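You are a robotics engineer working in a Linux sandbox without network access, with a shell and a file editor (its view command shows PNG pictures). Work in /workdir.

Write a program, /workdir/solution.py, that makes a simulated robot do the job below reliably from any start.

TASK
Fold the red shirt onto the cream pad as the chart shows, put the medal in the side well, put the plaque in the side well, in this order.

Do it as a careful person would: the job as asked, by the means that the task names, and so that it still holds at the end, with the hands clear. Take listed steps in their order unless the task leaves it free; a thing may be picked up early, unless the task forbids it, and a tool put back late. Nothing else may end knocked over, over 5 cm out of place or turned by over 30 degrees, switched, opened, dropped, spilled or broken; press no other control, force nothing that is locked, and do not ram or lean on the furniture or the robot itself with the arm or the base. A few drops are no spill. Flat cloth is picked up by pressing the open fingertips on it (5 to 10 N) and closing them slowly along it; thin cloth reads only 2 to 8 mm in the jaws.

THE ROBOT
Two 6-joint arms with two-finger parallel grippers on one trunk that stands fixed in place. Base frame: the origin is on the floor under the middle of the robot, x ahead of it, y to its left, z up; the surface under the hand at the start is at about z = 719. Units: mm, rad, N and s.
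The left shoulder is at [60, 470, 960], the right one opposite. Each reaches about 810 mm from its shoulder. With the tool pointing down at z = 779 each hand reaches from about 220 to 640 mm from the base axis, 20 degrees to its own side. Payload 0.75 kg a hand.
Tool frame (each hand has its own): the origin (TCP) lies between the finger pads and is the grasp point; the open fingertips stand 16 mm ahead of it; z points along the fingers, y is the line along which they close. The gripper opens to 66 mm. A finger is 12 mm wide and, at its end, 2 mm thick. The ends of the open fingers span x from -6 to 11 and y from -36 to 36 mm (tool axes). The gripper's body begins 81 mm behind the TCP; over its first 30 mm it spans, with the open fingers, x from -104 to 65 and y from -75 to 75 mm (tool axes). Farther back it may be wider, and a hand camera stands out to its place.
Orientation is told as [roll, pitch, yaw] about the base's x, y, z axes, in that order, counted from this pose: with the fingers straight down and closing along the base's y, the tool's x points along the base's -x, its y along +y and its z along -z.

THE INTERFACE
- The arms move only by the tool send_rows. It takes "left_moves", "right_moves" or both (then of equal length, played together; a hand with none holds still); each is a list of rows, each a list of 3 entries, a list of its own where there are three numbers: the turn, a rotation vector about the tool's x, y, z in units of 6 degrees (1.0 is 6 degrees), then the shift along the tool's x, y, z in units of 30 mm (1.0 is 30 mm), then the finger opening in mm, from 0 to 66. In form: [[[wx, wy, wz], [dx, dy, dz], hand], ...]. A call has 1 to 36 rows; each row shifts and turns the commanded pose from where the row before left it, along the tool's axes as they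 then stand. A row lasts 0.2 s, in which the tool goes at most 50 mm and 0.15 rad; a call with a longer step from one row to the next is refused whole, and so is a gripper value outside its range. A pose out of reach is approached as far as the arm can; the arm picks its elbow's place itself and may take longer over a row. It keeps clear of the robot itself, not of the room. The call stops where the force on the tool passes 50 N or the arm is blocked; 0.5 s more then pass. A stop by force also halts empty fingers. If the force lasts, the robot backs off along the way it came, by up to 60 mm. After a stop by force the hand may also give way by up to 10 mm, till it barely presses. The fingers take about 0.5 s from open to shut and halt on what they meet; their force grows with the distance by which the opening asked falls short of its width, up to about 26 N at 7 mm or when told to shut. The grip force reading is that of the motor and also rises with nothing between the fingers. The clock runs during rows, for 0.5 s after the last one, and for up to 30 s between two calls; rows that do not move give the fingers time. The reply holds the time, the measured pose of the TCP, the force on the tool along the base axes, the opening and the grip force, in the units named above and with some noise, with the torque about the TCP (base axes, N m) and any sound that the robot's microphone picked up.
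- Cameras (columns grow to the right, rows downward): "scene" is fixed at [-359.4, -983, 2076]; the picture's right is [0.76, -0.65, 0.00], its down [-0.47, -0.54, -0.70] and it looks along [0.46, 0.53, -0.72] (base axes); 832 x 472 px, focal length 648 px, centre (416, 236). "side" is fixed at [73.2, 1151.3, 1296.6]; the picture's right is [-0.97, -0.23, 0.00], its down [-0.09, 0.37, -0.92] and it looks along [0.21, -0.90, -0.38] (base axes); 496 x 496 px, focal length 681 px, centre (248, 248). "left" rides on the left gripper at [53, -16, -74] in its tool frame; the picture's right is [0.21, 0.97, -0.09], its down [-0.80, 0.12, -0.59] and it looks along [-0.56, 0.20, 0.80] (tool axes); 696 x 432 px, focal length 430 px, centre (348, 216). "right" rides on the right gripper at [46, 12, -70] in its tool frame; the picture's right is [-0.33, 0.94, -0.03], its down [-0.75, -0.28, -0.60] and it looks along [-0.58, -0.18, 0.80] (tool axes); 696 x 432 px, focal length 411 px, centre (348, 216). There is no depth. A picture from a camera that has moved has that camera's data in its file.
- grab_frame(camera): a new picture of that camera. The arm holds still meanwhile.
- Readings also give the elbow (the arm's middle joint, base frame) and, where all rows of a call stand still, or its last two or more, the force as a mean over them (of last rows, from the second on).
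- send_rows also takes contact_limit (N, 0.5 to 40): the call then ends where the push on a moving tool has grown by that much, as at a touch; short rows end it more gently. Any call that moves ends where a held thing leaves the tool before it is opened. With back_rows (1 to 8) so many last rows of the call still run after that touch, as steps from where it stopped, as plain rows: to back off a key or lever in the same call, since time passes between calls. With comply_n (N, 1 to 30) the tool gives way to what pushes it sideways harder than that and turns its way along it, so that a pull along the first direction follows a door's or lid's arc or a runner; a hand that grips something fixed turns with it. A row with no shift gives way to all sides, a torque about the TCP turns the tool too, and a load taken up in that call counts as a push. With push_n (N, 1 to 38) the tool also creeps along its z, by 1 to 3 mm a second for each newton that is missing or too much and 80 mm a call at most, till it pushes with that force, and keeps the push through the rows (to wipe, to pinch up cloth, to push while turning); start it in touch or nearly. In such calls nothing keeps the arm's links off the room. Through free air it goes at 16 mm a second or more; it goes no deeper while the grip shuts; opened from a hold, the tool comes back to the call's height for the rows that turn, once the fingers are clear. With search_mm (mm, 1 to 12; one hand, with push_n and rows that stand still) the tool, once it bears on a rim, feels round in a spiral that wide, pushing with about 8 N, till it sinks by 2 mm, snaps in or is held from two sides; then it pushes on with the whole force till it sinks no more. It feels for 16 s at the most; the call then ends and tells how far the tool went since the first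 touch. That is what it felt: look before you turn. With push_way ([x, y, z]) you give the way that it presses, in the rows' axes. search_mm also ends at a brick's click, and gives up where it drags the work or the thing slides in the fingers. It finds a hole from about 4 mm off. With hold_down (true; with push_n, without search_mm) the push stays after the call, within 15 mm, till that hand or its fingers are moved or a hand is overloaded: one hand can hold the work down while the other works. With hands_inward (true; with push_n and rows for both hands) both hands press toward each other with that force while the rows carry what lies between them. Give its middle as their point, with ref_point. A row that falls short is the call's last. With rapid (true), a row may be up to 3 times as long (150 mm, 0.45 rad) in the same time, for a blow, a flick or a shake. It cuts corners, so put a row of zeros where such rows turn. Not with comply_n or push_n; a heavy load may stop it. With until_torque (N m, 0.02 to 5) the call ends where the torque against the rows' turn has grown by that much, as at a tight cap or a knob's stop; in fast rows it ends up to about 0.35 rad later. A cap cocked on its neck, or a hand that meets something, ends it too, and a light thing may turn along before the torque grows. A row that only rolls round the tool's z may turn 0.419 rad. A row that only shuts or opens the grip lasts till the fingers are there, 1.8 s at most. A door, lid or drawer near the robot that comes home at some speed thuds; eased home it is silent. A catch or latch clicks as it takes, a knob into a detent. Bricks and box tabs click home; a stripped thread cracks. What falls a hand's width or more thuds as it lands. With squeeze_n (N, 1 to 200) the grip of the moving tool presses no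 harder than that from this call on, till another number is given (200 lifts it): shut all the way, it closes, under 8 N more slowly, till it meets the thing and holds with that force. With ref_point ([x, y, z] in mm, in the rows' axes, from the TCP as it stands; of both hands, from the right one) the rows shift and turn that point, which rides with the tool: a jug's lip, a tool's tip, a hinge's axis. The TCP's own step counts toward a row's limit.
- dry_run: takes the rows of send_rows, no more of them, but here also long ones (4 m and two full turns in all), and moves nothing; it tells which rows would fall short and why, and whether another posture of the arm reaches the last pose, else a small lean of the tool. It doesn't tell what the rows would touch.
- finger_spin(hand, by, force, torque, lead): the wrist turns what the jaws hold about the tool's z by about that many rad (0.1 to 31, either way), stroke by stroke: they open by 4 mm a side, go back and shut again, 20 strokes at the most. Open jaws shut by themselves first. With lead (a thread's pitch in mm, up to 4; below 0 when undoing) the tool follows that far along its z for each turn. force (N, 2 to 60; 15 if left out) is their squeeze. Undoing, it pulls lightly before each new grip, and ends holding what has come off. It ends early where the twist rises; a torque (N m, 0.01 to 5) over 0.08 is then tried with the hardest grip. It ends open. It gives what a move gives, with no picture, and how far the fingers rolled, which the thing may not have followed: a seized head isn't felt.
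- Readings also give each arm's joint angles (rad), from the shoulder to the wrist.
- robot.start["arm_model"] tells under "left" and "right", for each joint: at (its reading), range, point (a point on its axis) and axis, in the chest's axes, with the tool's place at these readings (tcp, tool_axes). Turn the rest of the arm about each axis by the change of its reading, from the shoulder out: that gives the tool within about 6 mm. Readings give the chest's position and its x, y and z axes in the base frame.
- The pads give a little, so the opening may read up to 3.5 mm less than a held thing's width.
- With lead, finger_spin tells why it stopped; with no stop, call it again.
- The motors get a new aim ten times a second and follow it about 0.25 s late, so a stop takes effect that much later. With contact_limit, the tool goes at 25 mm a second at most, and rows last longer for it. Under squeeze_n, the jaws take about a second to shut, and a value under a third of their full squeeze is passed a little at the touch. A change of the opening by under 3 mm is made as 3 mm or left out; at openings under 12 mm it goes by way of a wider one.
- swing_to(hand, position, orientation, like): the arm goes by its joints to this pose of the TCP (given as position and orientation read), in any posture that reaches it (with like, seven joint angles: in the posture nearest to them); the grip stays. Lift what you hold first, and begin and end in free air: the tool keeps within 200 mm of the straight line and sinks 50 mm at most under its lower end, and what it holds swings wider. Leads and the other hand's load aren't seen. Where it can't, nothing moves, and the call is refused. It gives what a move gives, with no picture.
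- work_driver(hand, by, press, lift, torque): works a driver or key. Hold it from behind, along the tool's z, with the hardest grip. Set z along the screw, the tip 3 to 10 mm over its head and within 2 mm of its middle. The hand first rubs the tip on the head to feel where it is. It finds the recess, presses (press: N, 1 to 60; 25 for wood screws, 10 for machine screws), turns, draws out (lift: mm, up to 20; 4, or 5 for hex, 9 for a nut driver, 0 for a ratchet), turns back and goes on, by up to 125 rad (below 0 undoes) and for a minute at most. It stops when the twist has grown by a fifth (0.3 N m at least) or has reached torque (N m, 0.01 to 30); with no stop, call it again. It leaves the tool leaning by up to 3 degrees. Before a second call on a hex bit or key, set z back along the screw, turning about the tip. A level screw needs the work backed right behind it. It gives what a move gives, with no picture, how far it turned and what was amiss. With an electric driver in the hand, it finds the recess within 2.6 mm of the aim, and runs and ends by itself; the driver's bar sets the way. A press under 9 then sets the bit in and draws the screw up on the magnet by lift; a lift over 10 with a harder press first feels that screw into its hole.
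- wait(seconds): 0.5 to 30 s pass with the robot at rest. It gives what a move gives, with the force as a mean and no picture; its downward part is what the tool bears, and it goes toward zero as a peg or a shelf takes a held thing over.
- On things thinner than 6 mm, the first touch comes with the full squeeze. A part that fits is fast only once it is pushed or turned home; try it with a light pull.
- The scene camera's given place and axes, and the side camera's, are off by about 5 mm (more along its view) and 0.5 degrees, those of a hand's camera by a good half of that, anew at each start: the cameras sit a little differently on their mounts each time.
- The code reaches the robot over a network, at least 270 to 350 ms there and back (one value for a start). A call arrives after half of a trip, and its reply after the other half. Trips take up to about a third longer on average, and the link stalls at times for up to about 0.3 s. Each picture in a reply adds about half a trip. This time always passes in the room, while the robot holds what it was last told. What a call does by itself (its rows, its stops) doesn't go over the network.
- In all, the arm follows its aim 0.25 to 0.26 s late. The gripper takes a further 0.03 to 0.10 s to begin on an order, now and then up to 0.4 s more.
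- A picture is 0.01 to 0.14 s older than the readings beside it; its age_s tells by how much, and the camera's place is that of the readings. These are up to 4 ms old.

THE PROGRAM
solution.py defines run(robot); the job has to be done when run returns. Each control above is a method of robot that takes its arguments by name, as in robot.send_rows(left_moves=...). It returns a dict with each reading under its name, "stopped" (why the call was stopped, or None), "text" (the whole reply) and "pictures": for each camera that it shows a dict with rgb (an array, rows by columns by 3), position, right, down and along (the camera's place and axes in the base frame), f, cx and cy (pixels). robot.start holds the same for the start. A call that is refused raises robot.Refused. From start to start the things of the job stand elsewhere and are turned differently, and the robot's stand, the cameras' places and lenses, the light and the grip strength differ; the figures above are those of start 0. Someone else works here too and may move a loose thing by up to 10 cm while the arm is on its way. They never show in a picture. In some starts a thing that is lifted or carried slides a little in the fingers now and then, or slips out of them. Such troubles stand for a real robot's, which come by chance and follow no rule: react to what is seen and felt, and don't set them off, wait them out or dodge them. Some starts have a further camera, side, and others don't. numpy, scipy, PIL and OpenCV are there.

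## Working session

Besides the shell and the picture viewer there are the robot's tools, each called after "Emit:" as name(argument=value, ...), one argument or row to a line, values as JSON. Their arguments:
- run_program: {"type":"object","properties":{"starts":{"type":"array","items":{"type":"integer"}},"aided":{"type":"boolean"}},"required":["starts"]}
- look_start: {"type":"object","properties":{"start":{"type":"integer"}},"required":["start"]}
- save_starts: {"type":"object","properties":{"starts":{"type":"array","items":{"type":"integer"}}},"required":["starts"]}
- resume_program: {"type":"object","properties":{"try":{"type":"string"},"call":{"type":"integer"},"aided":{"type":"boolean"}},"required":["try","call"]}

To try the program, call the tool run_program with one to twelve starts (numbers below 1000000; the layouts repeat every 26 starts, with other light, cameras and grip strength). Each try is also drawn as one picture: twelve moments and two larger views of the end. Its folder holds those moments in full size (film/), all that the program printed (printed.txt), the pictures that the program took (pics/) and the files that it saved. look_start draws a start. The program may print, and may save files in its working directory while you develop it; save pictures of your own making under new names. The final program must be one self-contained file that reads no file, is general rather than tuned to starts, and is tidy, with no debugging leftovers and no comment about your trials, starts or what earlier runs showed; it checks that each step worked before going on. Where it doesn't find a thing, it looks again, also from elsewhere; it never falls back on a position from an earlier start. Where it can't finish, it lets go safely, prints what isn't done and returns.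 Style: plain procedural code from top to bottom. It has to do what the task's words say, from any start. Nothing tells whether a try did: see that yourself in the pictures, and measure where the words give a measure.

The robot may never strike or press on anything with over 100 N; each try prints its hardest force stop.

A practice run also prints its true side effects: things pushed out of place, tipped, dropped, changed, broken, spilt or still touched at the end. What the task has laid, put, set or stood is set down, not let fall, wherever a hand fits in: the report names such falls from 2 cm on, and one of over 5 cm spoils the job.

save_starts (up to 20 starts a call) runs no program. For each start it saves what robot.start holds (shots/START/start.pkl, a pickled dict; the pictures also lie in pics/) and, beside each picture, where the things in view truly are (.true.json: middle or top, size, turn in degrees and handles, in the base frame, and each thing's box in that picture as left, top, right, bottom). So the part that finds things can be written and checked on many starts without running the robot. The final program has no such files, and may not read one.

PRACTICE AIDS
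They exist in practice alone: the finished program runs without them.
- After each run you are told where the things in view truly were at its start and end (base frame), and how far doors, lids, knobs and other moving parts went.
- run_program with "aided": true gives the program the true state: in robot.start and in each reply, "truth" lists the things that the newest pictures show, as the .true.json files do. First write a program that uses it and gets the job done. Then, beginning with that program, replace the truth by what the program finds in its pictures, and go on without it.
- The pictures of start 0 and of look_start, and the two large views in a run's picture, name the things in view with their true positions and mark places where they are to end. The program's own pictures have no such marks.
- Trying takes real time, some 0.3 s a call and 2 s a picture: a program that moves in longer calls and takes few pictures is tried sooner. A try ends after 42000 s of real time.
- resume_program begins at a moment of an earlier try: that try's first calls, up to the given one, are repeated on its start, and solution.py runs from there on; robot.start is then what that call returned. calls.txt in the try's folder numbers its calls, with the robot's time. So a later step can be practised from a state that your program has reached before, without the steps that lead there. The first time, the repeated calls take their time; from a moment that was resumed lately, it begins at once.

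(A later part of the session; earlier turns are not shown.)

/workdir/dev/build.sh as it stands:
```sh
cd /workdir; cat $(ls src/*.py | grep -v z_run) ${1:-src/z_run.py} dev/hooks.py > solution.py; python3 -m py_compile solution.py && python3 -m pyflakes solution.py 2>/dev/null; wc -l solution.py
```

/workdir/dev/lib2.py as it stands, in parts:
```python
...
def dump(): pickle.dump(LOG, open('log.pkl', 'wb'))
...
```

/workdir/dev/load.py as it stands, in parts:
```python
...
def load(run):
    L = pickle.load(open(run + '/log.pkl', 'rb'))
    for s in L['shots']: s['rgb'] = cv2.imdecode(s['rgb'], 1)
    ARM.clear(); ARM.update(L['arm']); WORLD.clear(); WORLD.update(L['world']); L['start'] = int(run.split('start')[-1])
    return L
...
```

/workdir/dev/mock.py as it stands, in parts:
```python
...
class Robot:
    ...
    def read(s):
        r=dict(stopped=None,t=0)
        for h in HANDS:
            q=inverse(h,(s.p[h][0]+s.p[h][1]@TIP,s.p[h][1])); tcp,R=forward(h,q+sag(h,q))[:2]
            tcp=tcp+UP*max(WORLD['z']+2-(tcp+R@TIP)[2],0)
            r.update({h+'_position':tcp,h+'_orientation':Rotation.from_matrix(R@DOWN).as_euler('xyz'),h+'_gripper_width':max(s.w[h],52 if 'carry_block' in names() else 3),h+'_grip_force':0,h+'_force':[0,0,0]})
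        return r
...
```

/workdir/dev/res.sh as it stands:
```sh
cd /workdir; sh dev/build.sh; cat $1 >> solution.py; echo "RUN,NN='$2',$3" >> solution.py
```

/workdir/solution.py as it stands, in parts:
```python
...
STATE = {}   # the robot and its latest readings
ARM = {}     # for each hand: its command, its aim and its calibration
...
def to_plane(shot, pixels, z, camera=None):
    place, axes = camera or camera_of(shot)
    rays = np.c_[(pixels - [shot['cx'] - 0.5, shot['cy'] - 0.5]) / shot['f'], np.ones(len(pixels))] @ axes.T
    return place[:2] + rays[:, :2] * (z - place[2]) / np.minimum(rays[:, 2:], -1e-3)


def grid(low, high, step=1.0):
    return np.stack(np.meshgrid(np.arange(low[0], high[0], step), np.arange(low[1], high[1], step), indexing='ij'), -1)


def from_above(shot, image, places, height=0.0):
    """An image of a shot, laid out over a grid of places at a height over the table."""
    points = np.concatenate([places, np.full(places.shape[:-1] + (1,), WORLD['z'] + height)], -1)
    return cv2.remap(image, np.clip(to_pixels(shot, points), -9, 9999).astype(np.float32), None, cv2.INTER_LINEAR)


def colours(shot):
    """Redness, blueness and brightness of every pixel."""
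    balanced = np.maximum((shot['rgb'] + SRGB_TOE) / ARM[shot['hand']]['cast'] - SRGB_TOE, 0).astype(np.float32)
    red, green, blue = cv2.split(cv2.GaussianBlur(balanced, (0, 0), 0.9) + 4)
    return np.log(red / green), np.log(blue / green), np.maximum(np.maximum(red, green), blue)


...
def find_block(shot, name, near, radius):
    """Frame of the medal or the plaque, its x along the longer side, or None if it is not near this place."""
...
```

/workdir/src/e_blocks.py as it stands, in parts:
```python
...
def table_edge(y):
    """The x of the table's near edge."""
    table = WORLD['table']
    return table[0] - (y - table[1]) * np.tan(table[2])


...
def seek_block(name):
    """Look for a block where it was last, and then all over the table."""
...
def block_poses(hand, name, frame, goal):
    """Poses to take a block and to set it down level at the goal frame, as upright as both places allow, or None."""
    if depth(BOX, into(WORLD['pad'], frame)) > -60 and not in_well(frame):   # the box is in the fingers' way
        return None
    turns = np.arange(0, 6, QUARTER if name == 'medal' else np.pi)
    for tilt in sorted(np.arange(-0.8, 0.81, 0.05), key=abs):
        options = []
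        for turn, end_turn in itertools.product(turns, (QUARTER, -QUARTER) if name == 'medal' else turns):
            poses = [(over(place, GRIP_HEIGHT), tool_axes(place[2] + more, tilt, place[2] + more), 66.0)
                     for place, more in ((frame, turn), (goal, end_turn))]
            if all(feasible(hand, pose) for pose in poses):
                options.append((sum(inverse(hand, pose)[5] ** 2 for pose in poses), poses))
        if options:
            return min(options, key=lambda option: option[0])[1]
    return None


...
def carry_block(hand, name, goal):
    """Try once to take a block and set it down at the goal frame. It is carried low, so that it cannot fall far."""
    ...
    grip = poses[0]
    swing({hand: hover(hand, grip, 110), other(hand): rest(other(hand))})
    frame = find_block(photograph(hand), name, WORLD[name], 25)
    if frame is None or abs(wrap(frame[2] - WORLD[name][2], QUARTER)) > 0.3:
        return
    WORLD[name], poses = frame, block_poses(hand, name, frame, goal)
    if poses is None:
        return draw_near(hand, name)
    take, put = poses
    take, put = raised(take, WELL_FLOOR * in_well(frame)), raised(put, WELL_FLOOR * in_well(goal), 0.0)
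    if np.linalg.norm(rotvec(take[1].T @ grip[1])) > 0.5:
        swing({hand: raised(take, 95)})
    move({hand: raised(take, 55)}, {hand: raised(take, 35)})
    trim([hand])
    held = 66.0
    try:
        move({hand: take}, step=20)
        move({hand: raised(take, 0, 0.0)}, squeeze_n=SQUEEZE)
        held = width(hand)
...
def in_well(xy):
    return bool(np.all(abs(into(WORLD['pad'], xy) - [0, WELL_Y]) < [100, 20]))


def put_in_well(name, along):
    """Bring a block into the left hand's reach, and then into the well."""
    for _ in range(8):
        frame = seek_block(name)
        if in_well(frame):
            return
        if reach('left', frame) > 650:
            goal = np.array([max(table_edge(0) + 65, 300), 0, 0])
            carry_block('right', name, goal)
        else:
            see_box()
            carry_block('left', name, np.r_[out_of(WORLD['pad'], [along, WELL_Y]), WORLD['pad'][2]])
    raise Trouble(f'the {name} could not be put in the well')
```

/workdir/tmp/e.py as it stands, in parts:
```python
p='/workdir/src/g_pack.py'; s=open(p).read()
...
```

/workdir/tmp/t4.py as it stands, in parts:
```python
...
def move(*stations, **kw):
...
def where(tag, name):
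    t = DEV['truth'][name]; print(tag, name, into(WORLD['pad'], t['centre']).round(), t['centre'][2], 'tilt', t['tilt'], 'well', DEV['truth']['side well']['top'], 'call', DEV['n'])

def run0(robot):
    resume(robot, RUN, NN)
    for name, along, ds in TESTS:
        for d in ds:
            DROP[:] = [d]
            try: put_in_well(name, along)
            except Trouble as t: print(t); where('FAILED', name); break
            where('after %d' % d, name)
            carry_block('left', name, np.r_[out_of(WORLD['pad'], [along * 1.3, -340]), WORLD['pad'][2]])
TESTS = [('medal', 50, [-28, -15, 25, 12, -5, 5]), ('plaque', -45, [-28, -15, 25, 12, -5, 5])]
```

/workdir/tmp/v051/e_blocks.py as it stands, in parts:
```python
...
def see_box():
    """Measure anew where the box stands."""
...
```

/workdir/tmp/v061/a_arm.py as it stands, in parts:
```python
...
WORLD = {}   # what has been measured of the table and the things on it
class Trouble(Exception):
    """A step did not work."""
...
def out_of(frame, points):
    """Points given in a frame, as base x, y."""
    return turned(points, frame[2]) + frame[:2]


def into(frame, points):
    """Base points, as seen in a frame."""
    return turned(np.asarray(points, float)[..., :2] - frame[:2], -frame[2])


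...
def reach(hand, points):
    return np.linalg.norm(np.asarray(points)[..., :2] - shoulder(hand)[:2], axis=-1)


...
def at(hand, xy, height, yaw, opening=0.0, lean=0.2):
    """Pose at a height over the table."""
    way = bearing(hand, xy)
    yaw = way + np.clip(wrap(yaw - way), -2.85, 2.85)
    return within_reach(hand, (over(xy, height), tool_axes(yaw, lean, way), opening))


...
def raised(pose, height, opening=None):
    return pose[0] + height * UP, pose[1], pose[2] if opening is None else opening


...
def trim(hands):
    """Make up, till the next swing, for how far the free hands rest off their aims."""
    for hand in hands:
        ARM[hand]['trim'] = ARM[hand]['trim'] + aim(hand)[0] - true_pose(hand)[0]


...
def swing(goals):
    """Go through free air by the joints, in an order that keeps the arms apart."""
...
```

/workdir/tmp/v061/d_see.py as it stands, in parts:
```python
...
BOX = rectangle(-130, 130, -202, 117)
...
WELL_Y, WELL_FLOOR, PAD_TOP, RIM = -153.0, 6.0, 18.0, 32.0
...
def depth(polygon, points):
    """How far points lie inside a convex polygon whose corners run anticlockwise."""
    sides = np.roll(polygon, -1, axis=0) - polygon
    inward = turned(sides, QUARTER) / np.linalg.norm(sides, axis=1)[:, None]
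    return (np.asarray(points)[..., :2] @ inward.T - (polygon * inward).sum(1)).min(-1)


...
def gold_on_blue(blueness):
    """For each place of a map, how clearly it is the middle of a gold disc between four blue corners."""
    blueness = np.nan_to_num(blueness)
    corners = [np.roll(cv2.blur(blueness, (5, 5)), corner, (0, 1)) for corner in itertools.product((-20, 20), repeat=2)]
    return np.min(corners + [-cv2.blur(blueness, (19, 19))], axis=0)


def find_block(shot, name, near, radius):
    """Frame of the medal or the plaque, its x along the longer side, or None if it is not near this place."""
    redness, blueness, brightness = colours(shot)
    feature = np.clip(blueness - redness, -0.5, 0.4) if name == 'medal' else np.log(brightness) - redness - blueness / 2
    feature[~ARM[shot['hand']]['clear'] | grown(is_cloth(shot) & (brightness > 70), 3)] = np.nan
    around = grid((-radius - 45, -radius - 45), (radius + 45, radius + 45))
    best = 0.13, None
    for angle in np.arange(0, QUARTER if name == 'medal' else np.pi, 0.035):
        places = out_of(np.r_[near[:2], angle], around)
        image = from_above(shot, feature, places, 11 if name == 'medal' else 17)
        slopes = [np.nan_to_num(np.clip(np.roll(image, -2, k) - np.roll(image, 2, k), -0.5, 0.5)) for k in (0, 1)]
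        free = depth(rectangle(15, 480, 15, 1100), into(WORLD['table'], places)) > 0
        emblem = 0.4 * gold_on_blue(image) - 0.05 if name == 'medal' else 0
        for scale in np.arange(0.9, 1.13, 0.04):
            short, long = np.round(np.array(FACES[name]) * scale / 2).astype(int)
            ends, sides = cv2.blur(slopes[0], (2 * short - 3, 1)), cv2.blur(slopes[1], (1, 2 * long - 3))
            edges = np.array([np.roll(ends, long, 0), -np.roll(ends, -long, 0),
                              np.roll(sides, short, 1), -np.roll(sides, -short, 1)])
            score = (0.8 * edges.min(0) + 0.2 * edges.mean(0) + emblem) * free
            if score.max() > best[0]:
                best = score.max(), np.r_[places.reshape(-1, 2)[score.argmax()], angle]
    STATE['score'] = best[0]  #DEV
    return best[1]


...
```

```bash
cd /workdir && awk -F'[# ]' '$2>=372 && $2<=420' runs/068_start484/out.txt | grep -v "look" | cut -c1-170; cat > dev/p.py <<'E'
import pickle,sys,cv2,numpy as np,re
L=pickle.load(open('/workdir/runs/%s/log.pkl'%sys.argv[1],'rb')); ims=[]; name=sys.argv[4]
for s in L['shots']:
    if int(sys.argv[2])<=s['n']<=int(sys.argv[3]) and 'see_box' not in s['stage']:
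        t=s['truth'][name]; im=cv2.imdecode(s['rgb'],1)[...,::-1].copy()
        print(s['n'],s['stage'],t['centre'],t['tilt'],s['truth']['side well']['top'])
        im=cv2.resize(im,(464,288),interpolation=cv2.INTER_AREA); cv2.putText(im,str(s['n']),(3,15),0,.5,(255,255,0),2); ims.append(im)
while len(ims)%3: ims.append(ims[0]*0)
cv2.imwrite('/workdir/tmp/m.png',np.vstack([np.hstack(ims[i:i+3]) for i in range(0,len(ims),3)]))
E
python dev/p.py 068_start484 385 420 medal
```

```text
#372 t730 r544 carry_block/move/move | l [527 115   8] e[ 4 -2  4] F[0 0 2] w50.8 
#373 t732 r545 carry_block/move/move | l [525 117   4] e[ 1 -1  0] F[-4  3  1] w65.6 
#374 t734 r546 carry_block/move/move | l [523 117 101] e[-1 -1 -3] F[ 0  0 -2] w65.6 
#381 t748 r558 put_in_well/carry_block/swing | l [490 111 115] e[-5 -6 -1] F[-4  3  0] w65.6 | r [ 326 -420  272] e[-4  0 -2] F[0 1 0] w65.9 
#382 shot 43 left put_in_well/carry_block S [[579,415,753],[582,321,770],[500,504,753],[538,416,758],[599,423,755]] top 779
#383 t750 r560 put_in_well/carry_block/move/move | l [531 124  41] e[2 3 0] F[ 0 -1  1] w65.6 
#384 t752 r560 put_in_well/carry_block/move/move | l [529 125   5] e[ 0  4 -1] F[0 1 1] w65.6 
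#385 t754 r562 put_in_well/carry_block/move/move | l [528 124   3] e[ 0  2 -3] F[ 4 -2  6] w50.2 
#386 t757 r565 put_in_well/carry_block/move/move | l [522 269  47] e[-4 -1 -4] F[ 4 -2 -3] w50.2 
#387 t759 r566 put_in_well/carry_block/move/move | l [520 269  47] e[-5 -1 -4] F[ 2 -1 -1] w65.9 
#388 t760 r567 put_in_well/carry_block/move/move | l [520 269  47] e[-5 -1 -4] F[ 2 -1 -1] w65.9 
#389 t761 r568 put_in_well/carry_block/move/move | l [525 267 149] e[-1 -2 -2] F[ 0  0 -2] w65.9 
#396 t774 r579 put_in_well/carry_block/draw_near/shove/swing | l [511 278 120] e[-5 -5  3] F[0 0 1] w24.0 | r [ 326 -420  272] e[-4  0 -2] F[0 0 0] w65.9 
#397 t776 r581 put_in_well/carry_block/draw_near/shove/touch_down/move/move | l [510 280  45] e[-5 -3  0] F[0 0 1] w24.0 
#398 t777 r596 put_in_well/carry_block/draw_near/shove/touch_down/move/move | l [516 283  27] e[ 0  0 13] F[-11   4  25] w23.5 
#399 t780 r611 put_in_well/carry_block/draw_near/shove/move/move | l [523 184  27] e[16 18  4] F[-3  8  6] w23.2 
#400 t781 r627 put_in_well/carry_block/draw_near/shove/move/move | l [509 168 119] e[ 3  2 -4] F[ 0  0 -2] w24.0 
#411 t798 r643 put_in_well/carry_block/swing | l [494 191 117] e[-6 -3  1] F[ 0 -1  1] w65.6 | r [ 326 -420  272] e[-4  0 -2] F[ 0  1 -1] w65.9 
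#412 shot 52 left put_in_well/carry_block S [[589,314,753],[587,219,772],[513,406,753],[548,316,758],[609,320,755]] top 779
#413 t801 r646 put_in_well/carry_block/move/move | l [533 200  43] e[-4  5 -4] F[-4  2  1] w65.6 
#414 t802 r659 put_in_well/carry_block/move/move | l [544 194  33] e[ 6 -1 21] F[-12   9  24] w64.8 
#415 t808 r687 put_in_well/carry_block/move/move | l [538 166  34] e[  0 -30  22] F[-4 -4 17] w0.0 
#416 t809 r699 put_in_well/carry_block/move/move | l [549 194  33] e[12 -2 21] F[-4  4 19] w65.3 
#417 t811 r715 put_in_well/carry_block/move/move | l [544 195 113] e[ 6 -1  1] F[ 1  0 -2] w65.9 
#420 t817 r721 carry_block/draw_near/shove/swing | l [542 194 116] e[-1  3 -1] F[0 0 1] w24.3 | r [ 326 -420  272] e[-4  0 -2] F[1 0 0] w65.9 
391 put_in_well/seek_block/look [517.0, 282.0, 757.0] 42 [475.0, 309.0, 733.0]
402 put_in_well/seek_block/look [533.0, 195.0, 743.0] 0 [480.0, 212.0, 733.0]
412 put_in_well/carry_block [533.0, 195.0, 743.0] 0 [480.0, 212.0, 733.0]
419 put_in_well/seek_block/look [543.0, 191.0, 743.0] 0 [490.0, 205.0, 733.0]
```

View /workdir/tmp/m.png

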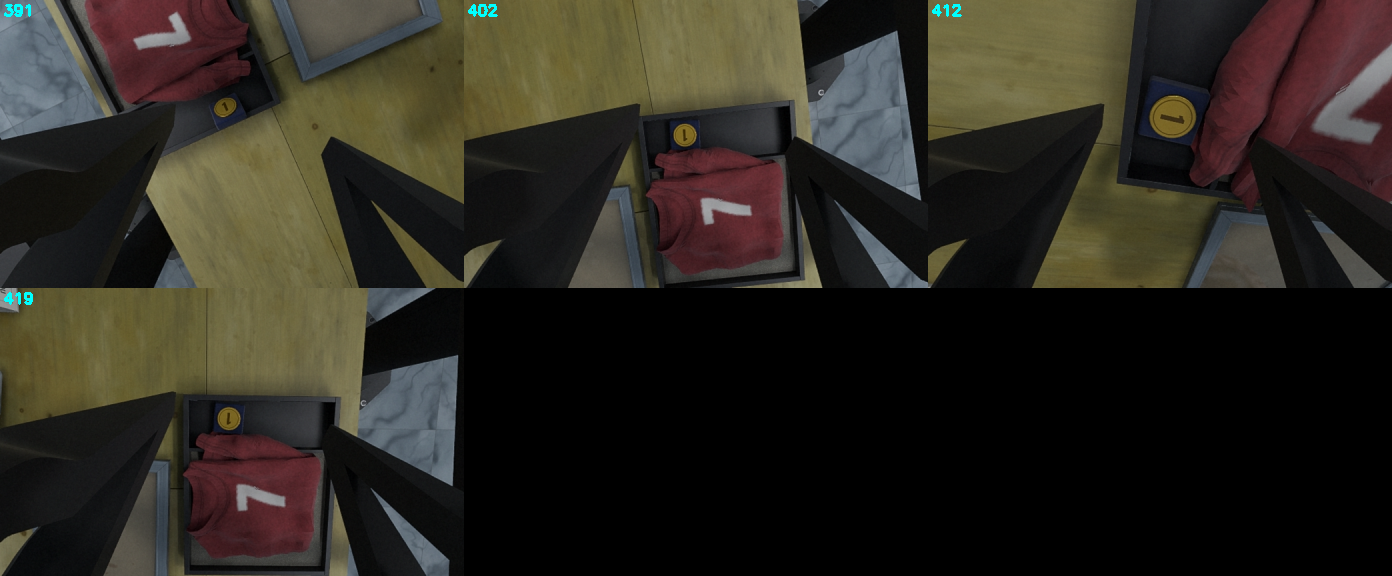

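```bash
cd /workdir && python - <<'E'
s=open('src/e_blocks.py').read()
a=s.index('def put_in_well')
s=s[:a]+'''def brush_off_rim(x):
    """Sweep a fingertip in over the well's outer wall, so that a block that leans on it slides down."""
    pad = WORLD['pad']
    outside, inside = (at('left', out_of(pad, [x, WELL_Y + y]), RIM + 4, pad[2], 0.0, 0.0) for y in (-85, -15))
    swing({'left': raised(outside, 80)})
    move({'left': outside})
    trim(['left'])
    move({'left': outside}, {'left': inside}, step=8)
    move({'left': raised(inside, 90)})


def put_in_well(name, along):
    """Bring a block into the left hand's reach, and then into the well."""
    for _ in range(9):
        frame = seek_block(name)
        if reach('left', frame) > 650:
            carry_block('right', name, np.array([max(table_edge(0) + 65, 300), 0, 0]))
            continue
        see_box()
        pad = WORLD['pad']
        x, y = into(pad, frame)
        if depth(BOX, [x, y]) > 0 and y < WELL_Y - 4:
            brush_off_rim(x)
            if in_well(seek_block(name)):
                return
        elif in_well(frame):
            return
        else:
            carry_block('left', name, np.r_[out_of(pad, [along, WELL_Y]), pad[2]])
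    raise Trouble(f'the {name} could not be put in the well')
'''
open('src/e_blocks.py','w').write(s)
s=open('tmp/t4.py').read()
s=s[:s.index('TESTS = ')]+"TESTS = [('plaque', -45, [-28, 20, 10, -12, -3]), ('medal', -45, [20, 12, -5, 5])]\n"
s=s.replace("[along * 1.3, -340]","[along * 1.3 + 130 * (d == ds[-1]), -340]")
open('tmp/t4.py','w').write(s)
E
sh dev/res.sh tmp/t4.py 060_start484 210
```

```text
1547 solution.py
```

Emit:
resume_program(
  try="060_start484",
  call=210,
  aided=true,
)

```text
start 484: the program ran to its end; ended at 894 s after 216 calls; force stops 1, the hardest at 62 N; side effects: shadow medal on the floor; shadow box was pushed out of place; shadow pad was pushed out of place; shadow box hangs over the edge; picture: runs/069_start484/film.png
truly, at the start (base frame, mm): red shirt middle [462.0, 2.0, 749.0], its own corners (two of the hem, then the upper outer ends) [[413.0, -24.0, 730.0], [466.0, 8.0, 729.0], [499.0, -58.0, 728.0], [412.0, 114.0, 728.0]], the middle of its top edge [506.0, 39.0, 729.0], 22% lying open; medal middle [363.0, -279.0, 737.0], turned -119.0 degrees; plaque middle [519.0, -271.0, 736.0], turned -77.0 degrees
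truly, at the end (base frame, mm): red shirt middle [370.0, 121.0, 759.0], its own corners (two of the hem, then the upper outer ends) [[398.0, 38.0, 756.0], [380.0, 5.0, 754.0], [429.0, 151.0, 756.0], [378.0, 72.0, 759.0]], the middle of its top edge [409.0, 26.0, 764.0], 26% lying open; medal middle [227.0, -71.0, 17.0], turned 116.0 degrees; side well top [278.0, 21.0, 733.0], turned -137.0 degrees; plaque middle [225.0, 35.0, 758.0], turned -162.0 degrees; pad middle [389.0, 124.0, 741.0]; shadow box liner middle [391.0, 125.0, 735.0], turned -138.0 degrees; shadow box middle [359.0, 96.0, 743.0], turned -137.0 degrees; spray bottle middle [646.0, -724.0, 1002.0], turned -62.0 degrees
Carrying the plaque: a move was stopped in row 12 (left hand): the held thing left the tool; the commanded pose is now the measured one
after -28 plaque [ -46. -153.] 742.0 tilt 0 well [474.0, 309.0, 733.0] call 265
Carrying the plaque: dropped at 20
after 20 plaque [ -44. -158.] 758.0 tilt 90 well [474.0, 309.0, 733.0] call 343
crashed
```

```bash
cd /workdir && awk -F'[# ]' '$2>=280 && $2<=345' runs/069_start484/out.txt | grep -v "look" | cut -c1-150; tail -12 runs/069_start484/out.txt | cut -c1-200; python dev/p.py 069_start484 285 350 plaque
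```

```text
#281 t573 r144 put_in_well/carry_block/swing | l [364 116 117] e[-2 -3  1] F[-1 -1  1] w65.9 | r [ 328 -420  272] e[-2  0 -2] F[ 0  0 -1] w65.9 
#282 shot 19 left put_in_well/carry_block S [[564,438,753],[577,391,750],[487,529,754],[523,440,758],[584,444,754]] top 785
#283 t576 r146 put_in_well/carry_block/move/move | l [400 124  40] e[ 2  0 -1] F[ 0 -1  0] w65.9 
#284 t577 r147 put_in_well/carry_block/move/move | l [398 126   6] e[0 2 0] F[0 0 1] w65.9 
#285 t580 r149 put_in_well/carry_block/move/move | l [399 126   5] e[ 0  2 -1] F[-1  1  1] w50.2 
#286 t583 r152 put_in_well/carry_block/move/move | l [424 287  51] e[-2  1  0] F[ 3 -2 -1] w50.2 
#287 t584 r153 put_in_well/carry_block/move/move | l [424 288  50] e[-1  1 -1] F[ 2 -1 -2] w65.9 
#288 t585 r154 put_in_well/carry_block/move/move | l [424 288  50] e[-1  1 -1] F[ 4  0 -2] w65.9 
#289 t587 r155 put_in_well/carry_block/move/move | l [425 288 152] e[0 1 1] F[ 0  0 -1] w65.9 
#294 t601 r168 put_in_well/carry_block/swing | r [ 273 -495  114] e[ 0  1 -2] F[1 1 0] w65.9 | l [330 421 273] e[ 0  1 -1] F[ 2 -1  1] w65.9 
#295 shot 22 right put_in_well/carry_block S [[564,438,753],[577,391,750],[487,529,754],[523,440,758],[584,444,754]] top 785
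#296 t604 r171 put_in_well/carry_block/swing | r [ 325 -462   96] e[ 0  0 -5] F[-3  0  0] w65.9 
#297 t606 r172 put_in_well/carry_block/move/move | r [ 324 -461   36] e[-1  0 -5] F[0 0 1] w65.9 
#298 t607 r173 put_in_well/carry_block/move/move | r [ 324 -460    7] e[-1  2  1] F[-1  0  2] w65.9 
#299 t609 r174 put_in_well/carry_block/move/move | r [ 323 -461    5] e[-3  1 -1] F[ 0 -1  2] w51.0 
#300 t615 r179 put_in_well/carry_block/move/move | r [360  -1  22] e[ 2 -1  2] F[-2 -4  1] w51.0 
#301 t616 r180 put_in_well/carry_block/move/move | r [362   4   7] e[4 4 3] F[ 0 -1  0] w51.0 
#302 t617 r181 put_in_well/carry_block/move/move | r [362   3   6] e[4 3 2] F[ 0 -2  0] w65.9 
#303 t619 r182 put_in_well/carry_block/move/move | r [360   0 101] e[ 2  0 -3] F[ 0  0 -3] w65.9 
#324 t674 r239 put_in_well/brush_off_rim/swing | l [372 233 114] e[ 1 -1 -2] F[ 3 -2 -1] w0.0 
#325 t676 r240 put_in_well/brush_off_rim/move/move | l [373 234  34] e[ 2  1 -2] F[0 0 1] w0.0 
#326 t679 r242 put_in_well/brush_off_rim/move/move | l [375 303  36] e[-3  0  0] F[ 1 -1 -1] w0.0 
#327 t680 r243 put_in_well/brush_off_rim/move/move | l [377 302 126] e[ 0 -1  0] F[ 0  0 -2] w0.0 
#344 t731 r297 carry_block/swing | l [396 336 115] e[ 0  0 -1] F[ 3 -2 -1] w65.9 | r [ 330 -418  271] e[ 0  2 -3] F[2 0 1] w65.9 
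#345 shot 41 left carry_block S [[564,438,753],[577,391,750],[487,529,754],[523,440,758],[584,444,754]] top 785
    try: put_in_well(name, along)
         ~~~~~~~~~~~^^^^^^^^^^^^^
  File "solution.py", line 976, in put_in_well
    carry_block('left', name, np.r_[out_of(pad, [along, WELL_Y]), pad[2]])
    ~~~~~~~~~~~^^^^^^^^^^^^^^^^^^^^^^^^^^^^^^^^^^^^^^^^^^^^^^^^^^^^^^^^^^^
  File "solution.py", line 892, in carry_block
    return draw_near(hand, name)
  File "solution.py", line 883, in draw_near
    goal = places[np.linalg.norm(places - xy, axis=1).argmin()]
                  ~~~~~~~~~~~~~~~~~~~~~~~~~~~~~~~~~~~~~~~~~~^^
ValueError: attempt to get argmin of an empty sequence

291 put_in_well/seek_block/look [430.0, 309.0, 758.0] 90 [474.0, 309.0, 733.0]
293 put_in_well/seek_block/look [430.0, 309.0, 758.0] 90 [474.0, 309.0, 733.0]
295 put_in_well/carry_block [430.0, 309.0, 758.0] 90 [474.0, 309.0, 733.0]
305 put_in_well/seek_block/look [430.0, 309.0, 758.0] 90 [474.0, 309.0, 733.0]
307 put_in_well/seek_block/look [430.0, 309.0, 758.0] 90 [474.0, 309.0, 733.0]
309 put_in_well/seek_block/look [430.0, 309.0, 758.0] 90 [474.0, 309.0, 733.0]
311 put_in_well/seek_block/look [430.0, 309.0, 758.0] 90 [474.0, 309.0, 733.0]
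313 put_in_well/seek_block/look [430.0, 309.0, 758.0] 90 [474.0, 309.0, 733.0]
315 put_in_well/seek_block/look [430.0, 309.0, 758.0] 90 [474.0, 309.0, 733.0]
317 put_in_well/seek_block/look [430.0, 309.0, 758.0] 90 [474.0, 309.0, 733.0]
319 put_in_well/seek_block/look [430.0, 309.0, 758.0] 90 [474.0, 309.0, 733.0]
329 put_in_well/seek_block/look [430.0, 309.0, 758.0] 90 [474.0, 309.0, 733.0]
331 put_in_well/seek_block/look [430.0, 309.0, 758.0] 90 [474.0, 309.0, 733.0]
333 put_in_well/seek_block/look [430.0, 309.0, 758.0] 90 [474.0, 309.0, 733.0]
335 put_in_well/seek_block/look [430.0, 309.0, 758.0] 90 [474.0, 309.0, 733.0]
337 put_in_well/seek_block/look [430.0, 309.0, 758.0] 90 [474.0, 309.0, 733.0]
339 put_in_well/seek_block/look [430.0, 309.0, 758.0] 90 [474.0, 309.0, 733.0]
341 put_in_well/seek_block/look [430.0, 309.0, 758.0] 90 [474.0, 309.0, 733.0]
343 put_in_well/seek_block/look [430.0, 309.0, 758.0] 90 [474.0, 309.0, 733.0]
345 carry_block [430.0, 309.0, 758.0] 90 [474.0, 309.0, 733.0]
```

View /workdir/tmp/m.png

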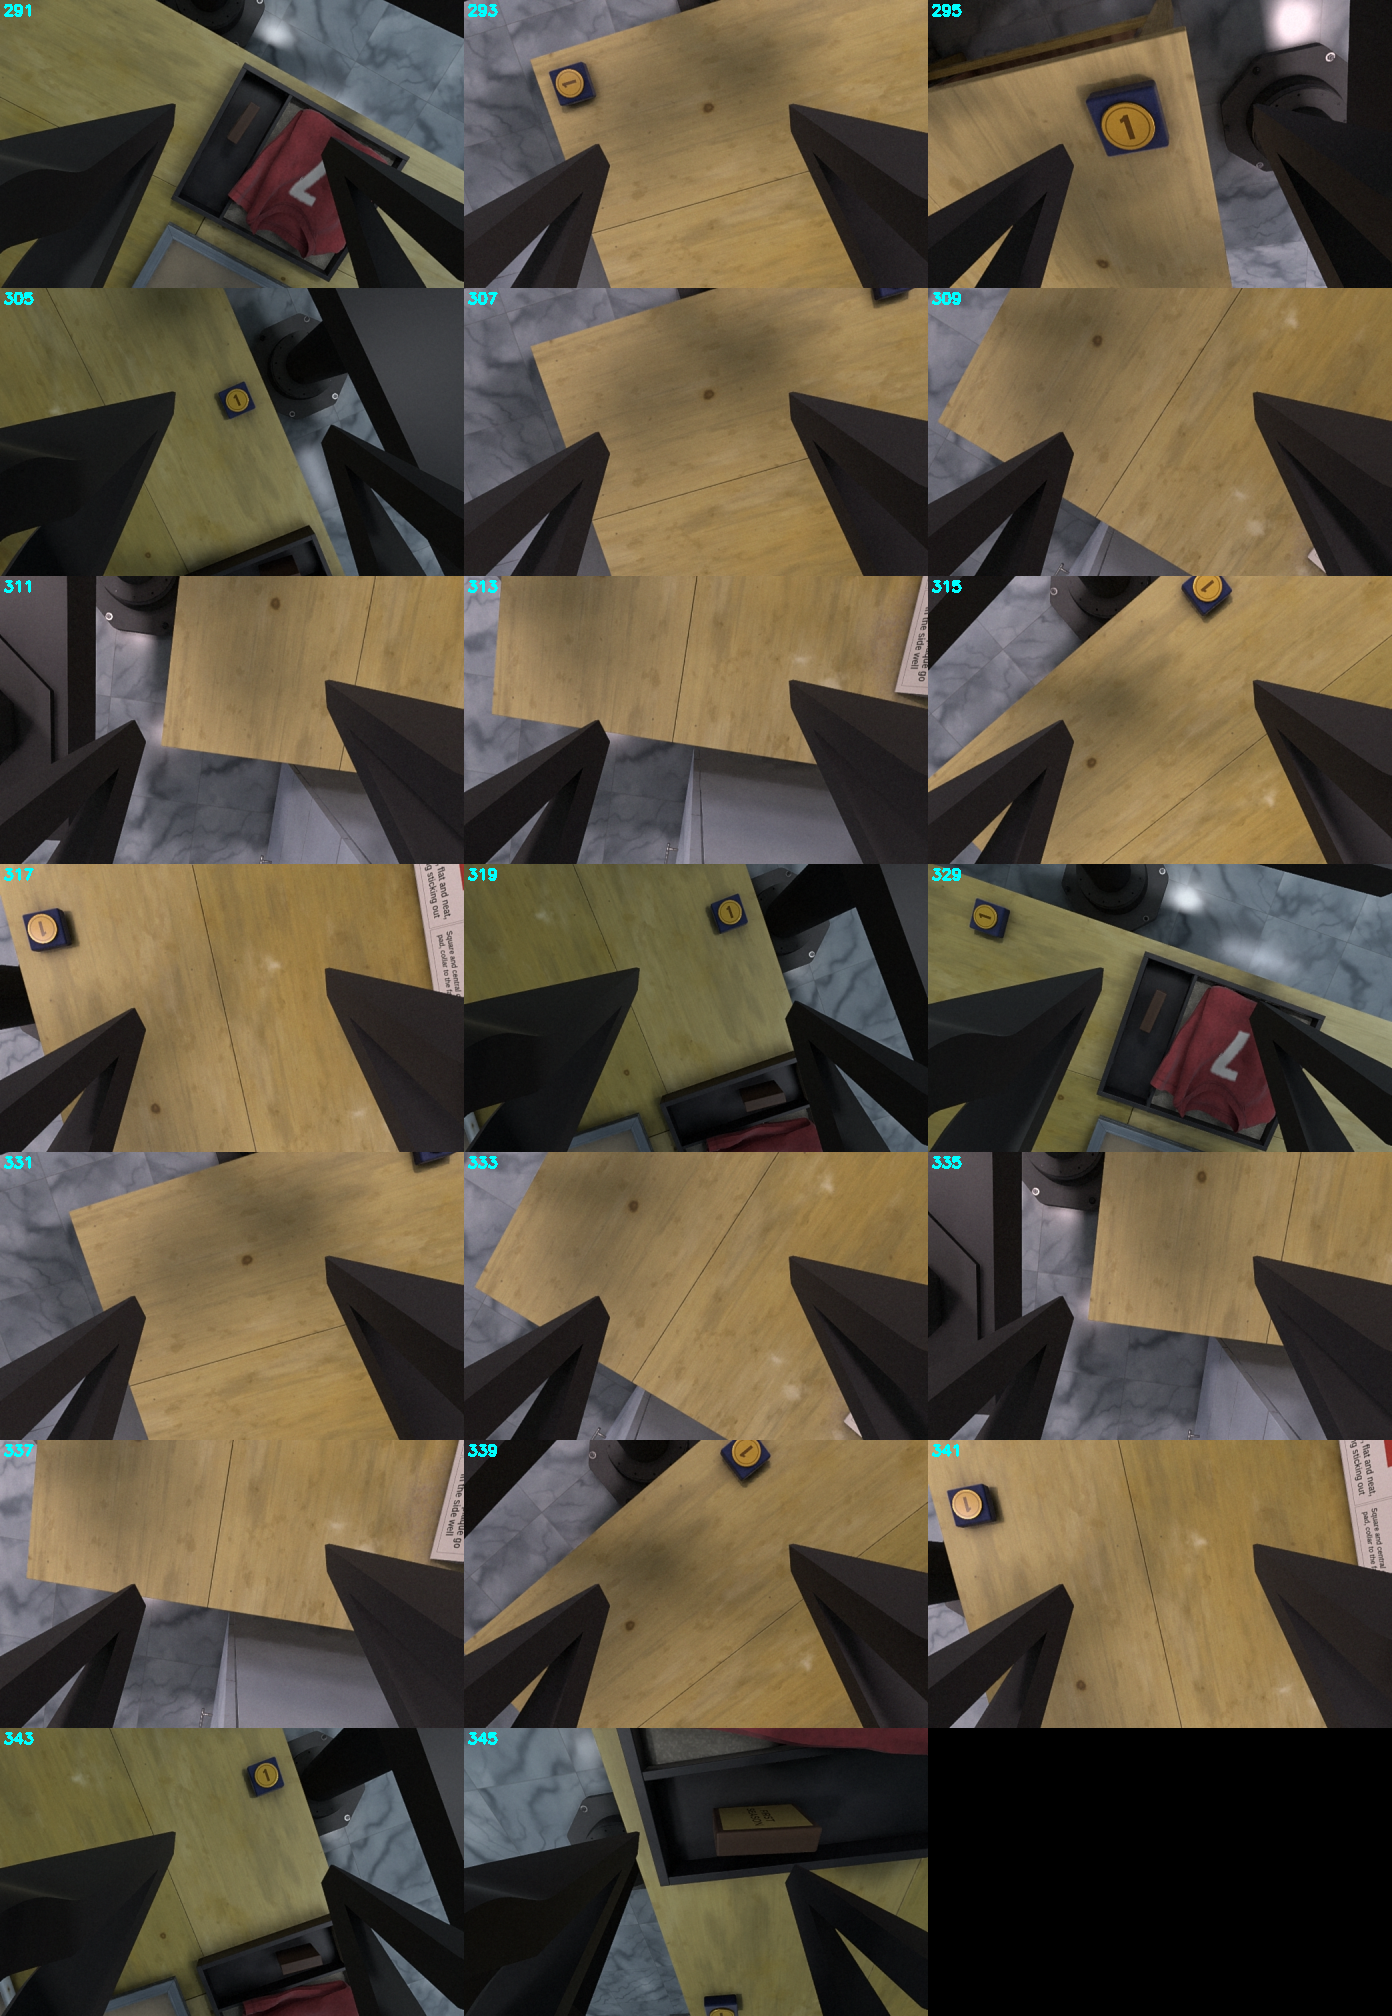

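```bash
cd /workdir && sh dev/build.sh && grep -n "def colours" -A32 solution.py && nproc && cat > dev/fb.py <<'E'
import sys,glob,pickle,cv2,numpy as np
sys.path.insert(0,'/workdir')
import solution as S
from multiprocessing import Pool
def job(r):
    try: L=pickle.load(open(r+'/log.pkl','rb'))
    except Exception: return []
    out=[]
    for h in S.HANDS: S.ARM[h]=L['arm'][h]
    for s in L['shots']:
        if 'seek_block' not in s['stage'] and not s['stage'].endswith('carry_block'): continue
        shot=dict(s,rgb=cv2.imdecode(s['rgb'],1)); S.WORLD.clear(); S.WORLD.update(s['world'])
        c=S.to_plane(shot,np.array([[348.,170.]]),S.WORLD['z'])[0]
        for name in ('medal','plaque'):
            t=np.array(s['truth'][name]['centre'][:2])
            f=S.find_block(shot,name,c,110 if 'seek' in s['stage'] else 60)
            if f is None: continue
            red,blue,bright=S.colours(shot); P=S.out_of(f,S.grid((-26,-18),(27,19),2))
            v=[S.from_above(shot,x.astype(np.float32),P,17) for x in (red,blue,bright)]
            out.append((r.split('/')[-1],s['n'],'seek' in s['stage'],name,np.linalg.norm(f[:2]-t),S.STATE['score'],*[np.median(x) for x in v],np.percentile(v[1],90)))
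    return out
if __name__=='__main__':
    rs=sorted(sum([glob.glob('/workdir/runs/'+a+'_*') for a in sys.argv[1:]],[]))
    with Pool() as p: R=sum(p.map(job,rs,1),[])
    pickle.dump(R,open('/workdir/tmp/fb.pkl','wb'))
    for name in ('medal','plaque'):
        T=np.array([r[5:] for r in R if r[3]==name and r[4]<12]); print(name,len(T)); print(np.percentile(T,[0,1,5,50,95,99,100],axis=0).round(2))
        F=np.array([r[5:] for r in R if r[3]==name and r[4]>=12]); print('false',len(F))
        if len(F): print(np.percentile(F,[0,5,50,95,100],axis=0).round(2))
E
timeout 570 python dev/fb.py 069 061 060
```

```text
1547 solution.py
461:def colours(shot):
462-    """Redness, blueness and brightness of every pixel."""
463-    balanced = np.maximum((shot['rgb'] + SRGB_TOE) / ARM[shot['hand']]['cast'] - SRGB_TOE, 0).astype(np.float32)
464-    red, green, blue = cv2.split(cv2.GaussianBlur(balanced, (0, 0), 0.9) + 4)
465-    return np.log(red / green), np.log(blue / green), np.maximum(np.maximum(red, green), blue)
466-
467-
468-def is_cloth(shot):
469-    redness, blueness, brightness = colours(shot)
470-    return (redness > 0.42) & (redness + 0.4 * blueness > 0.36) & (brightness > 16)
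471-
472-
473-def is_wood(shot):
474-    redness, blueness, brightness = colours(shot)
475-    return (redness + 0.4 * blueness < 0.3) & (redness - blueness > 0.11) & (brightness > 30)
476-
477-
478-def is_black(shot):
479-    redness, blueness, brightness = colours(shot)
480-    return (redness - blueness < 0.15) & (brightness < 0.6 * np.percentile(brightness[ARM[shot['hand']]['clear']], 75))
481-
482-
483-def disc(size):
484-    return cv2.getStructuringElement(cv2.MORPH_ELLIPSE, (size, size))
485-
486-
487-def opened(mask, size):
488-    return cv2.morphologyEx(mask.astype(np.uint8), cv2.MORPH_OPEN, disc(size)) > 0
489-
490-
491-def grown(mask, size):
492-    return cv2.dilate(mask.astype(np.uint8), disc(size)) > 0
493-
2
medal 273
[[  0.15   0.11  -1.28  61.     0.39]
 [  0.18   0.11  -1.17  74.     0.41]
 [  0.27   0.14  -1.06  85.42   0.44]
 [  0.6    0.17  -0.76 123.29   0.49]
 [  0.61   0.23  -0.43 168.04   0.57]
 [  0.61   0.24  -0.36 181.12   0.59]
 [  0.61   0.25  -0.34 184.27   0.62]]
false 0
plaque 291
[[  0.13   0.09  -0.72  90.56  -0.68]
 [  0.17   0.1   -0.7   98.02  -0.66]
 [  0.38   0.1   -0.65 110.    -0.61]
 [  0.5    0.15  -0.56 146.09  -0.52]
 [  0.5    0.19  -0.46 180.76  -0.41]
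 [  0.5    0.2   -0.43 196.5   -0.29]
 [  0.5    0.2   -0.42 209.55  -0.1 ]]
false 64
[[  0.13   0.01  -1.15  42.46  -0.52]
 [  0.13   0.02  -1.01  54.48  -0.3 ]
 [  0.2    0.16  -0.6  125.56   0.42]
 [  0.33   0.21  -0.03 158.55   0.59]
 [  0.37   0.25   0.09 179.61   0.62]]
```

```bash
cd /workdir && python - <<'E'
import pickle,numpy as np
R=pickle.load(open('tmp/fb.pkl','rb'))
for r in R:
    if (r[4]<12 and r[5]<(.36 if r[3]=='plaque' else .25)) or (r[4]>=12 and (r[9]<0.2 or r[5]>.3)): print(*r[:4],np.round(r[4:],2))
E
```

```text
060_start470 34 True plaque [  5.53   0.17   0.17  -0.52 135.32  -0.35]
060_start470 215 False plaque [ 16.13   0.23   0.17  -0.59 106.34  -0.33]
060_start474 23 True medal [ 2.64  0.15  0.15 -0.43 91.74  0.48]
060_start474 36 True medal [  0.7    0.23   0.15  -0.47 129.16   0.46]
060_start477 23 True plaque [  6.02   0.21   0.16  -0.54 140.97  -0.5 ]
060_start479 25 False plaque [ 1.4109e+02  1.5000e-01  2.1000e-01 -6.7000e-01  1.1622e+02 -2.0000e-02]
060_start484 36 True medal [  2.16   0.23   0.17  -0.46 135.32   0.51]
060_start484 214 False plaque [ 11.77   0.36   0.13  -0.49 119.04  -0.31]
060_start485 36 True plaque [  7.7    0.14   0.17  -0.66 138.6   -0.55]
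060_start485 202 False plaque [ 17.77   0.26   0.17  -0.63 101.35  -0.51]
060_start489 25 False plaque [ 1.6817e+02  1.3000e-01  2.5000e-01 -3.0000e-01  1.3749e+02 -2.8000e-01]
060_start489 36 True medal [  3.62   0.17   0.17  -0.8  149.03   0.46]
060_start492 214 False plaque [ 17.24   0.37   0.19  -0.58 106.17  -0.3 ]
061_start472 36 True medal [  2.39   0.17   0.18  -0.36 121.45   0.43]
061_start472 196 False plaque [ 16.75   0.34   0.2   -0.64 110.13  -0.52]
061_start473 25 False plaque [ 3.82  0.29  0.1  -0.57 98.84 -0.42]
061_start478 23 True plaque [  5.71   0.22   0.18  -0.62 155.39  -0.54]
061_start478 46 True plaque [  1.84   0.17   0.18  -0.62 150.93  -0.59]
061_start480 25 False plaque [ 1.6231e+02  1.3000e-01  9.0000e-02 -3.1000e-01  1.6933e+02 -2.8000e-01]
061_start480 34 True plaque [ 6.2300e+00  1.8000e-01  1.5000e-01 -4.2000e-01  1.7165e+02 -2.1000e-01]
061_start481 23 True plaque [ 1.5900e+00  3.5000e-01  1.2000e-01 -5.7000e-01  1.6899e+02 -5.4000e-01]
061_start483 25 False plaque [ 9.9100e+00  1.5000e-01  1.4000e-01 -6.2000e-01  1.2006e+02 -1.0000e-01]
061_start486 36 True medal [  4.43   0.22   0.19  -0.38 177.3    0.46]
061_start486 215 False plaque [ 17.29   0.35   0.18  -0.45 128.51  -0.16]
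061_start486 239 True medal [  6.76   0.25   0.22  -1.09 158.37   0.48]
061_start487 36 True medal [  5.48   0.25   0.15  -0.5  138.94   0.47]
061_start488 23 True plaque [ 5.5300e+00  3.2000e-01  1.1000e-01 -5.9000e-01  1.4305e+02 -5.6000e-01]
061_start488 25 False plaque [ 5.970e+00  1.300e-01  1.000e-01 -5.500e-01  1.163e+02 -3.400e-01]
061_start488 36 True plaque [ 4.8100e+00  3.5000e-01  1.1000e-01 -5.9000e-01  1.4451e+02 -5.6000e-01]
061_start490 25 False plaque [  5.29   0.19   0.13  -0.61 119.32  -0.45]
061_start490 233 True plaque [ 7.1968e+02  3.5000e-01  1.5000e-01 -5.7000e-01  9.5530e+01  5.4000e-01]
069_start484 291 True plaque [ 1.7722e+02  1.7000e-01  1.0000e-02 -3.0000e-02  5.5130e+01  9.0000e-02]
069_start484 293 True medal [  2.29   0.2    0.16  -0.45 134.56   0.51]
069_start484 295 False plaque [ 8.1109e+02  1.3000e-01  8.0000e-02 -3.1000e-01  1.4043e+02  4.0000e-02]
069_start484 315 True medal [  1.66   0.2    0.16  -0.54 116.35   0.49]
069_start484 339 True medal [  1.49   0.2    0.17  -0.6  113.51   0.5 ]
069_start484 345 False plaque [33.66  0.14  0.12 -0.09 42.46  0.11]
069_start484 354 True plaque [ 1.8998e+02  1.7000e-01  1.0000e-02 -3.0000e-02  5.1000e+01  9.0000e-02]
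069_start484 364 True medal [  1.56   0.18   0.16  -0.51 100.93   0.5 ]
069_start484 380 True plaque [ 1.8444e+02  1.4000e-01  2.0000e-02 -3.0000e-02  5.0980e+01  1.0000e-01]
069_start484 406 True plaque [ 1.8244e+02  1.7000e-01  3.0000e-02 -4.0000e-02  6.6670e+01  1.1000e-01]
```

```bash
cd /workdir && python - <<'E'
s=open('src/e_blocks.py').read()
a=s.index('        x, y = into(pad, frame)')
s=s[:a]+'''        x, y = into(pad, frame)
        if depth(BOX, [x, y]) < 0:
            carry_block('left', name, np.r_[out_of(pad, [along, WELL_Y]), pad[2]])
            continue
        if y < WELL_Y - 4:
            brush_off_rim(x)
            frame = seek_block(name)
        if in_well(frame):
            return
    raise Trouble(f'the {name} could not be put in the well')
'''
s=s.replace('''    if depth(BOX, into(WORLD['pad'], frame)) > -60 and not in_well(frame):   # the box is in the fingers' way''','''    if -60 < depth(BOX, into(WORLD['pad'], frame)) < 20:   # the box's wall is in the fingers' way''')
s=s.replace('''    take, put = poses
    take, put = raised(take, WELL_FLOOR * in_well(frame)), raised(put, WELL_FLOOR * in_well(goal), 0.0)
''','''    take, put = poses[0], raised(poses[1], WELL_FLOOR * in_well(goal), 0.0)
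''')
s=s.replace('''    goal = places[np.linalg.norm(places - xy, axis=1).argmin()]
''','''    if not len(places):
        raise Trouble(f'there is no room to take the {name}')
    goal = places[np.linalg.norm(places - xy, axis=1).argmin()]
''')
open('src/e_blocks.py','w').write(s)
s=open('src/d_see.py').read()
s=s.replace('''        emblem = 0.4 * gold_on_blue(image) - 0.05 if name == 'medal' else 0
''','''        if name == 'medal':
            face = 0.4 * gold_on_blue(image) - 0.05
        else:
            face = -2 * cv2.blur(from_above(shot, not_gold, places, 17), (37, 53))
''').replace("+ emblem) * free","+ face) * free")
s=s.replace('''    around = grid((-radius - 45, -radius - 45), (radius + 45, radius + 45))
''','''    not_gold = ((blueness > -0.08) & ~np.isnan(feature)).astype(np.float32)
    around = grid((-radius - 45, -radius - 45), (radius + 45, radius + 45))
''')
open('src/d_see.py','w').write(s)
E
sh dev/build.sh; cp tmp/fb.pkl tmp/fb0.pkl; timeout 570 python dev/fb.py 069 061 060; python - <<'E'
import pickle,numpy as np
np.set_printoptions(suppress=True)
R=pickle.load(open('tmp/fb.pkl','rb'))
for r in R:
    if r[3]=='plaque' and ((r[4]<12 and r[5]<.33) or r[4]>=12): print(*r[:4],np.round(r[4:],2))
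E
```

```text
1552 solution.py
medal 273
[[  0.15   0.11  -1.28  61.     0.39]
 [  0.18   0.11  -1.17  74.     0.41]
 [  0.27   0.14  -1.06  85.42   0.44]
 [  0.6    0.17  -0.76 123.29   0.49]
 [  0.61   0.23  -0.43 168.04   0.57]
 [  0.61   0.24  -0.36 181.12   0.59]
 [  0.61   0.25  -0.34 184.27   0.62]]
false 0
plaque 291
[[  0.13   0.09  -0.72  90.56  -0.68]
 [  0.16   0.1   -0.7   98.02  -0.66]
 [  0.38   0.1   -0.65 110.    -0.61]
 [  0.5    0.15  -0.56 146.09  -0.52]
 [  0.5    0.19  -0.46 180.76  -0.41]
 [  0.5    0.2   -0.43 196.5   -0.29]
 [  0.5    0.2   -0.42 209.55  -0.1 ]]
false 9
[[  0.13   0.09  -0.64  92.85  -0.52]
 [  0.13   0.11  -0.63  96.25  -0.52]
 [  0.23   0.18  -0.45 110.13  -0.28]
 [  0.36   0.23  -0.23 158.83  -0.18]
 [  0.37   0.25  -0.23 169.33  -0.16]]
060_start470 34 True plaque [  4.72   0.17   0.17  -0.53 135.47  -0.35]
060_start470 215 False plaque [ 16.13   0.23   0.17  -0.59 106.34  -0.33]
060_start477 23 True plaque [  6.02   0.21   0.16  -0.54 140.97  -0.5 ]
060_start479 25 False plaque [191.99   0.13   0.2   -0.25 143.09  -0.23]
060_start485 36 True plaque [  7.7    0.14   0.17  -0.66 138.6   -0.55]
060_start485 202 False plaque [ 17.77   0.26   0.17  -0.63 101.35  -0.51]
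060_start489 25 False plaque [168.17   0.13   0.25  -0.3  137.49  -0.28]
060_start492 214 False plaque [ 17.24   0.37   0.19  -0.58 106.17  -0.3 ]
061_start472 196 False plaque [ 16.75   0.34   0.2   -0.64 110.13  -0.52]
061_start473 25 False plaque [ 3.82  0.28  0.1  -0.57 98.84 -0.42]
061_start478 23 True plaque [  5.71   0.22   0.18  -0.62 155.39  -0.54]
061_start478 46 True plaque [  1.84   0.17   0.18  -0.62 150.93  -0.59]
061_start480 25 False plaque [162.31   0.13   0.09  -0.31 169.33  -0.28]
061_start480 34 True plaque [  6.23   0.18   0.15  -0.42 171.65  -0.21]
061_start483 25 False plaque [  9.91   0.14   0.14  -0.62 120.06  -0.1 ]
061_start486 215 False plaque [ 17.29   0.34   0.18  -0.45 128.51  -0.16]
061_start486 239 True plaque [833.69   0.18   0.15  -0.23  92.85  -0.21]
061_start488 23 True plaque [  5.53   0.32   0.11  -0.59 143.05  -0.56]
061_start488 25 False plaque [  5.97   0.13   0.1   -0.55 116.3   -0.34]
061_start490 25 False plaque [  5.29   0.19   0.13  -0.61 119.32  -0.45]
```

```bash
cd /workdir && python - <<'E'
s=open('tmp/t4.py').read()
s=s[:s.index('TESTS = ')]+"TESTS = [('medal', -45, [12, 28, 6]), ('plaque', -45, [-28, -33, 10, -14, 3, -5])]\n"
s=s.replace("where('FAILED', name); break","where('FAILED', name); return").replace("+ 130 * (d == ds[-1]), -340]","+ 190 * (d == ds[-1]), -340]")
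open('tmp/t4.py','w').write(s)
E
sh dev/res.sh tmp/t4.py 060_start484 210
```

```text
1552 solution.py
```

Emit:
resume_program(
  try="060_start484",
  call=210,
  aided=true,
)

```text
start 484: the program ran to its end; ended at 537 s after 51 calls; force stops 0; side effects: none; picture: runs/070_start484/film.png
truly, at the start (base frame, mm): red shirt middle [462.0, 2.0, 749.0], its own corners (two of the hem, then the upper outer ends) [[413.0, -24.0, 730.0], [466.0, 8.0, 729.0], [499.0, -58.0, 728.0], [412.0, 114.0, 728.0]], the middle of its top edge [506.0, 39.0, 729.0], 22% lying open; medal middle [363.0, -279.0, 737.0], turned -119.0 degrees; plaque middle [519.0, -271.0, 736.0], turned -77.0 degrees
truly, at the end (base frame, mm): red shirt middle [478.0, 462.0, 756.0], its own corners (two of the hem, then the upper outer ends) [[564.0, 438.0, 753.0], [577.0, 391.0, 750.0], [487.0, 528.0, 754.0], [523.0, 439.0, 758.0]], the middle of its top edge [585.0, 444.0, 755.0], 28% lying open; medal middle [429.0, 327.0, 743.0], turned 83.0 degrees; side well top [475.0, 309.0, 733.0], turned -95.0 degrees; plaque middle [415.0, -467.0, 736.0], turned -94.0 degrees; spray bottle middle [646.0, -724.0, 1002.0], turned -62.0 degrees
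Carrying the medal: dropped at 12
the medal is not seen
FAILED medal [ -47. -140.] 743.0 tilt 180 well [475.0, 309.0, 733.0] call 261
```

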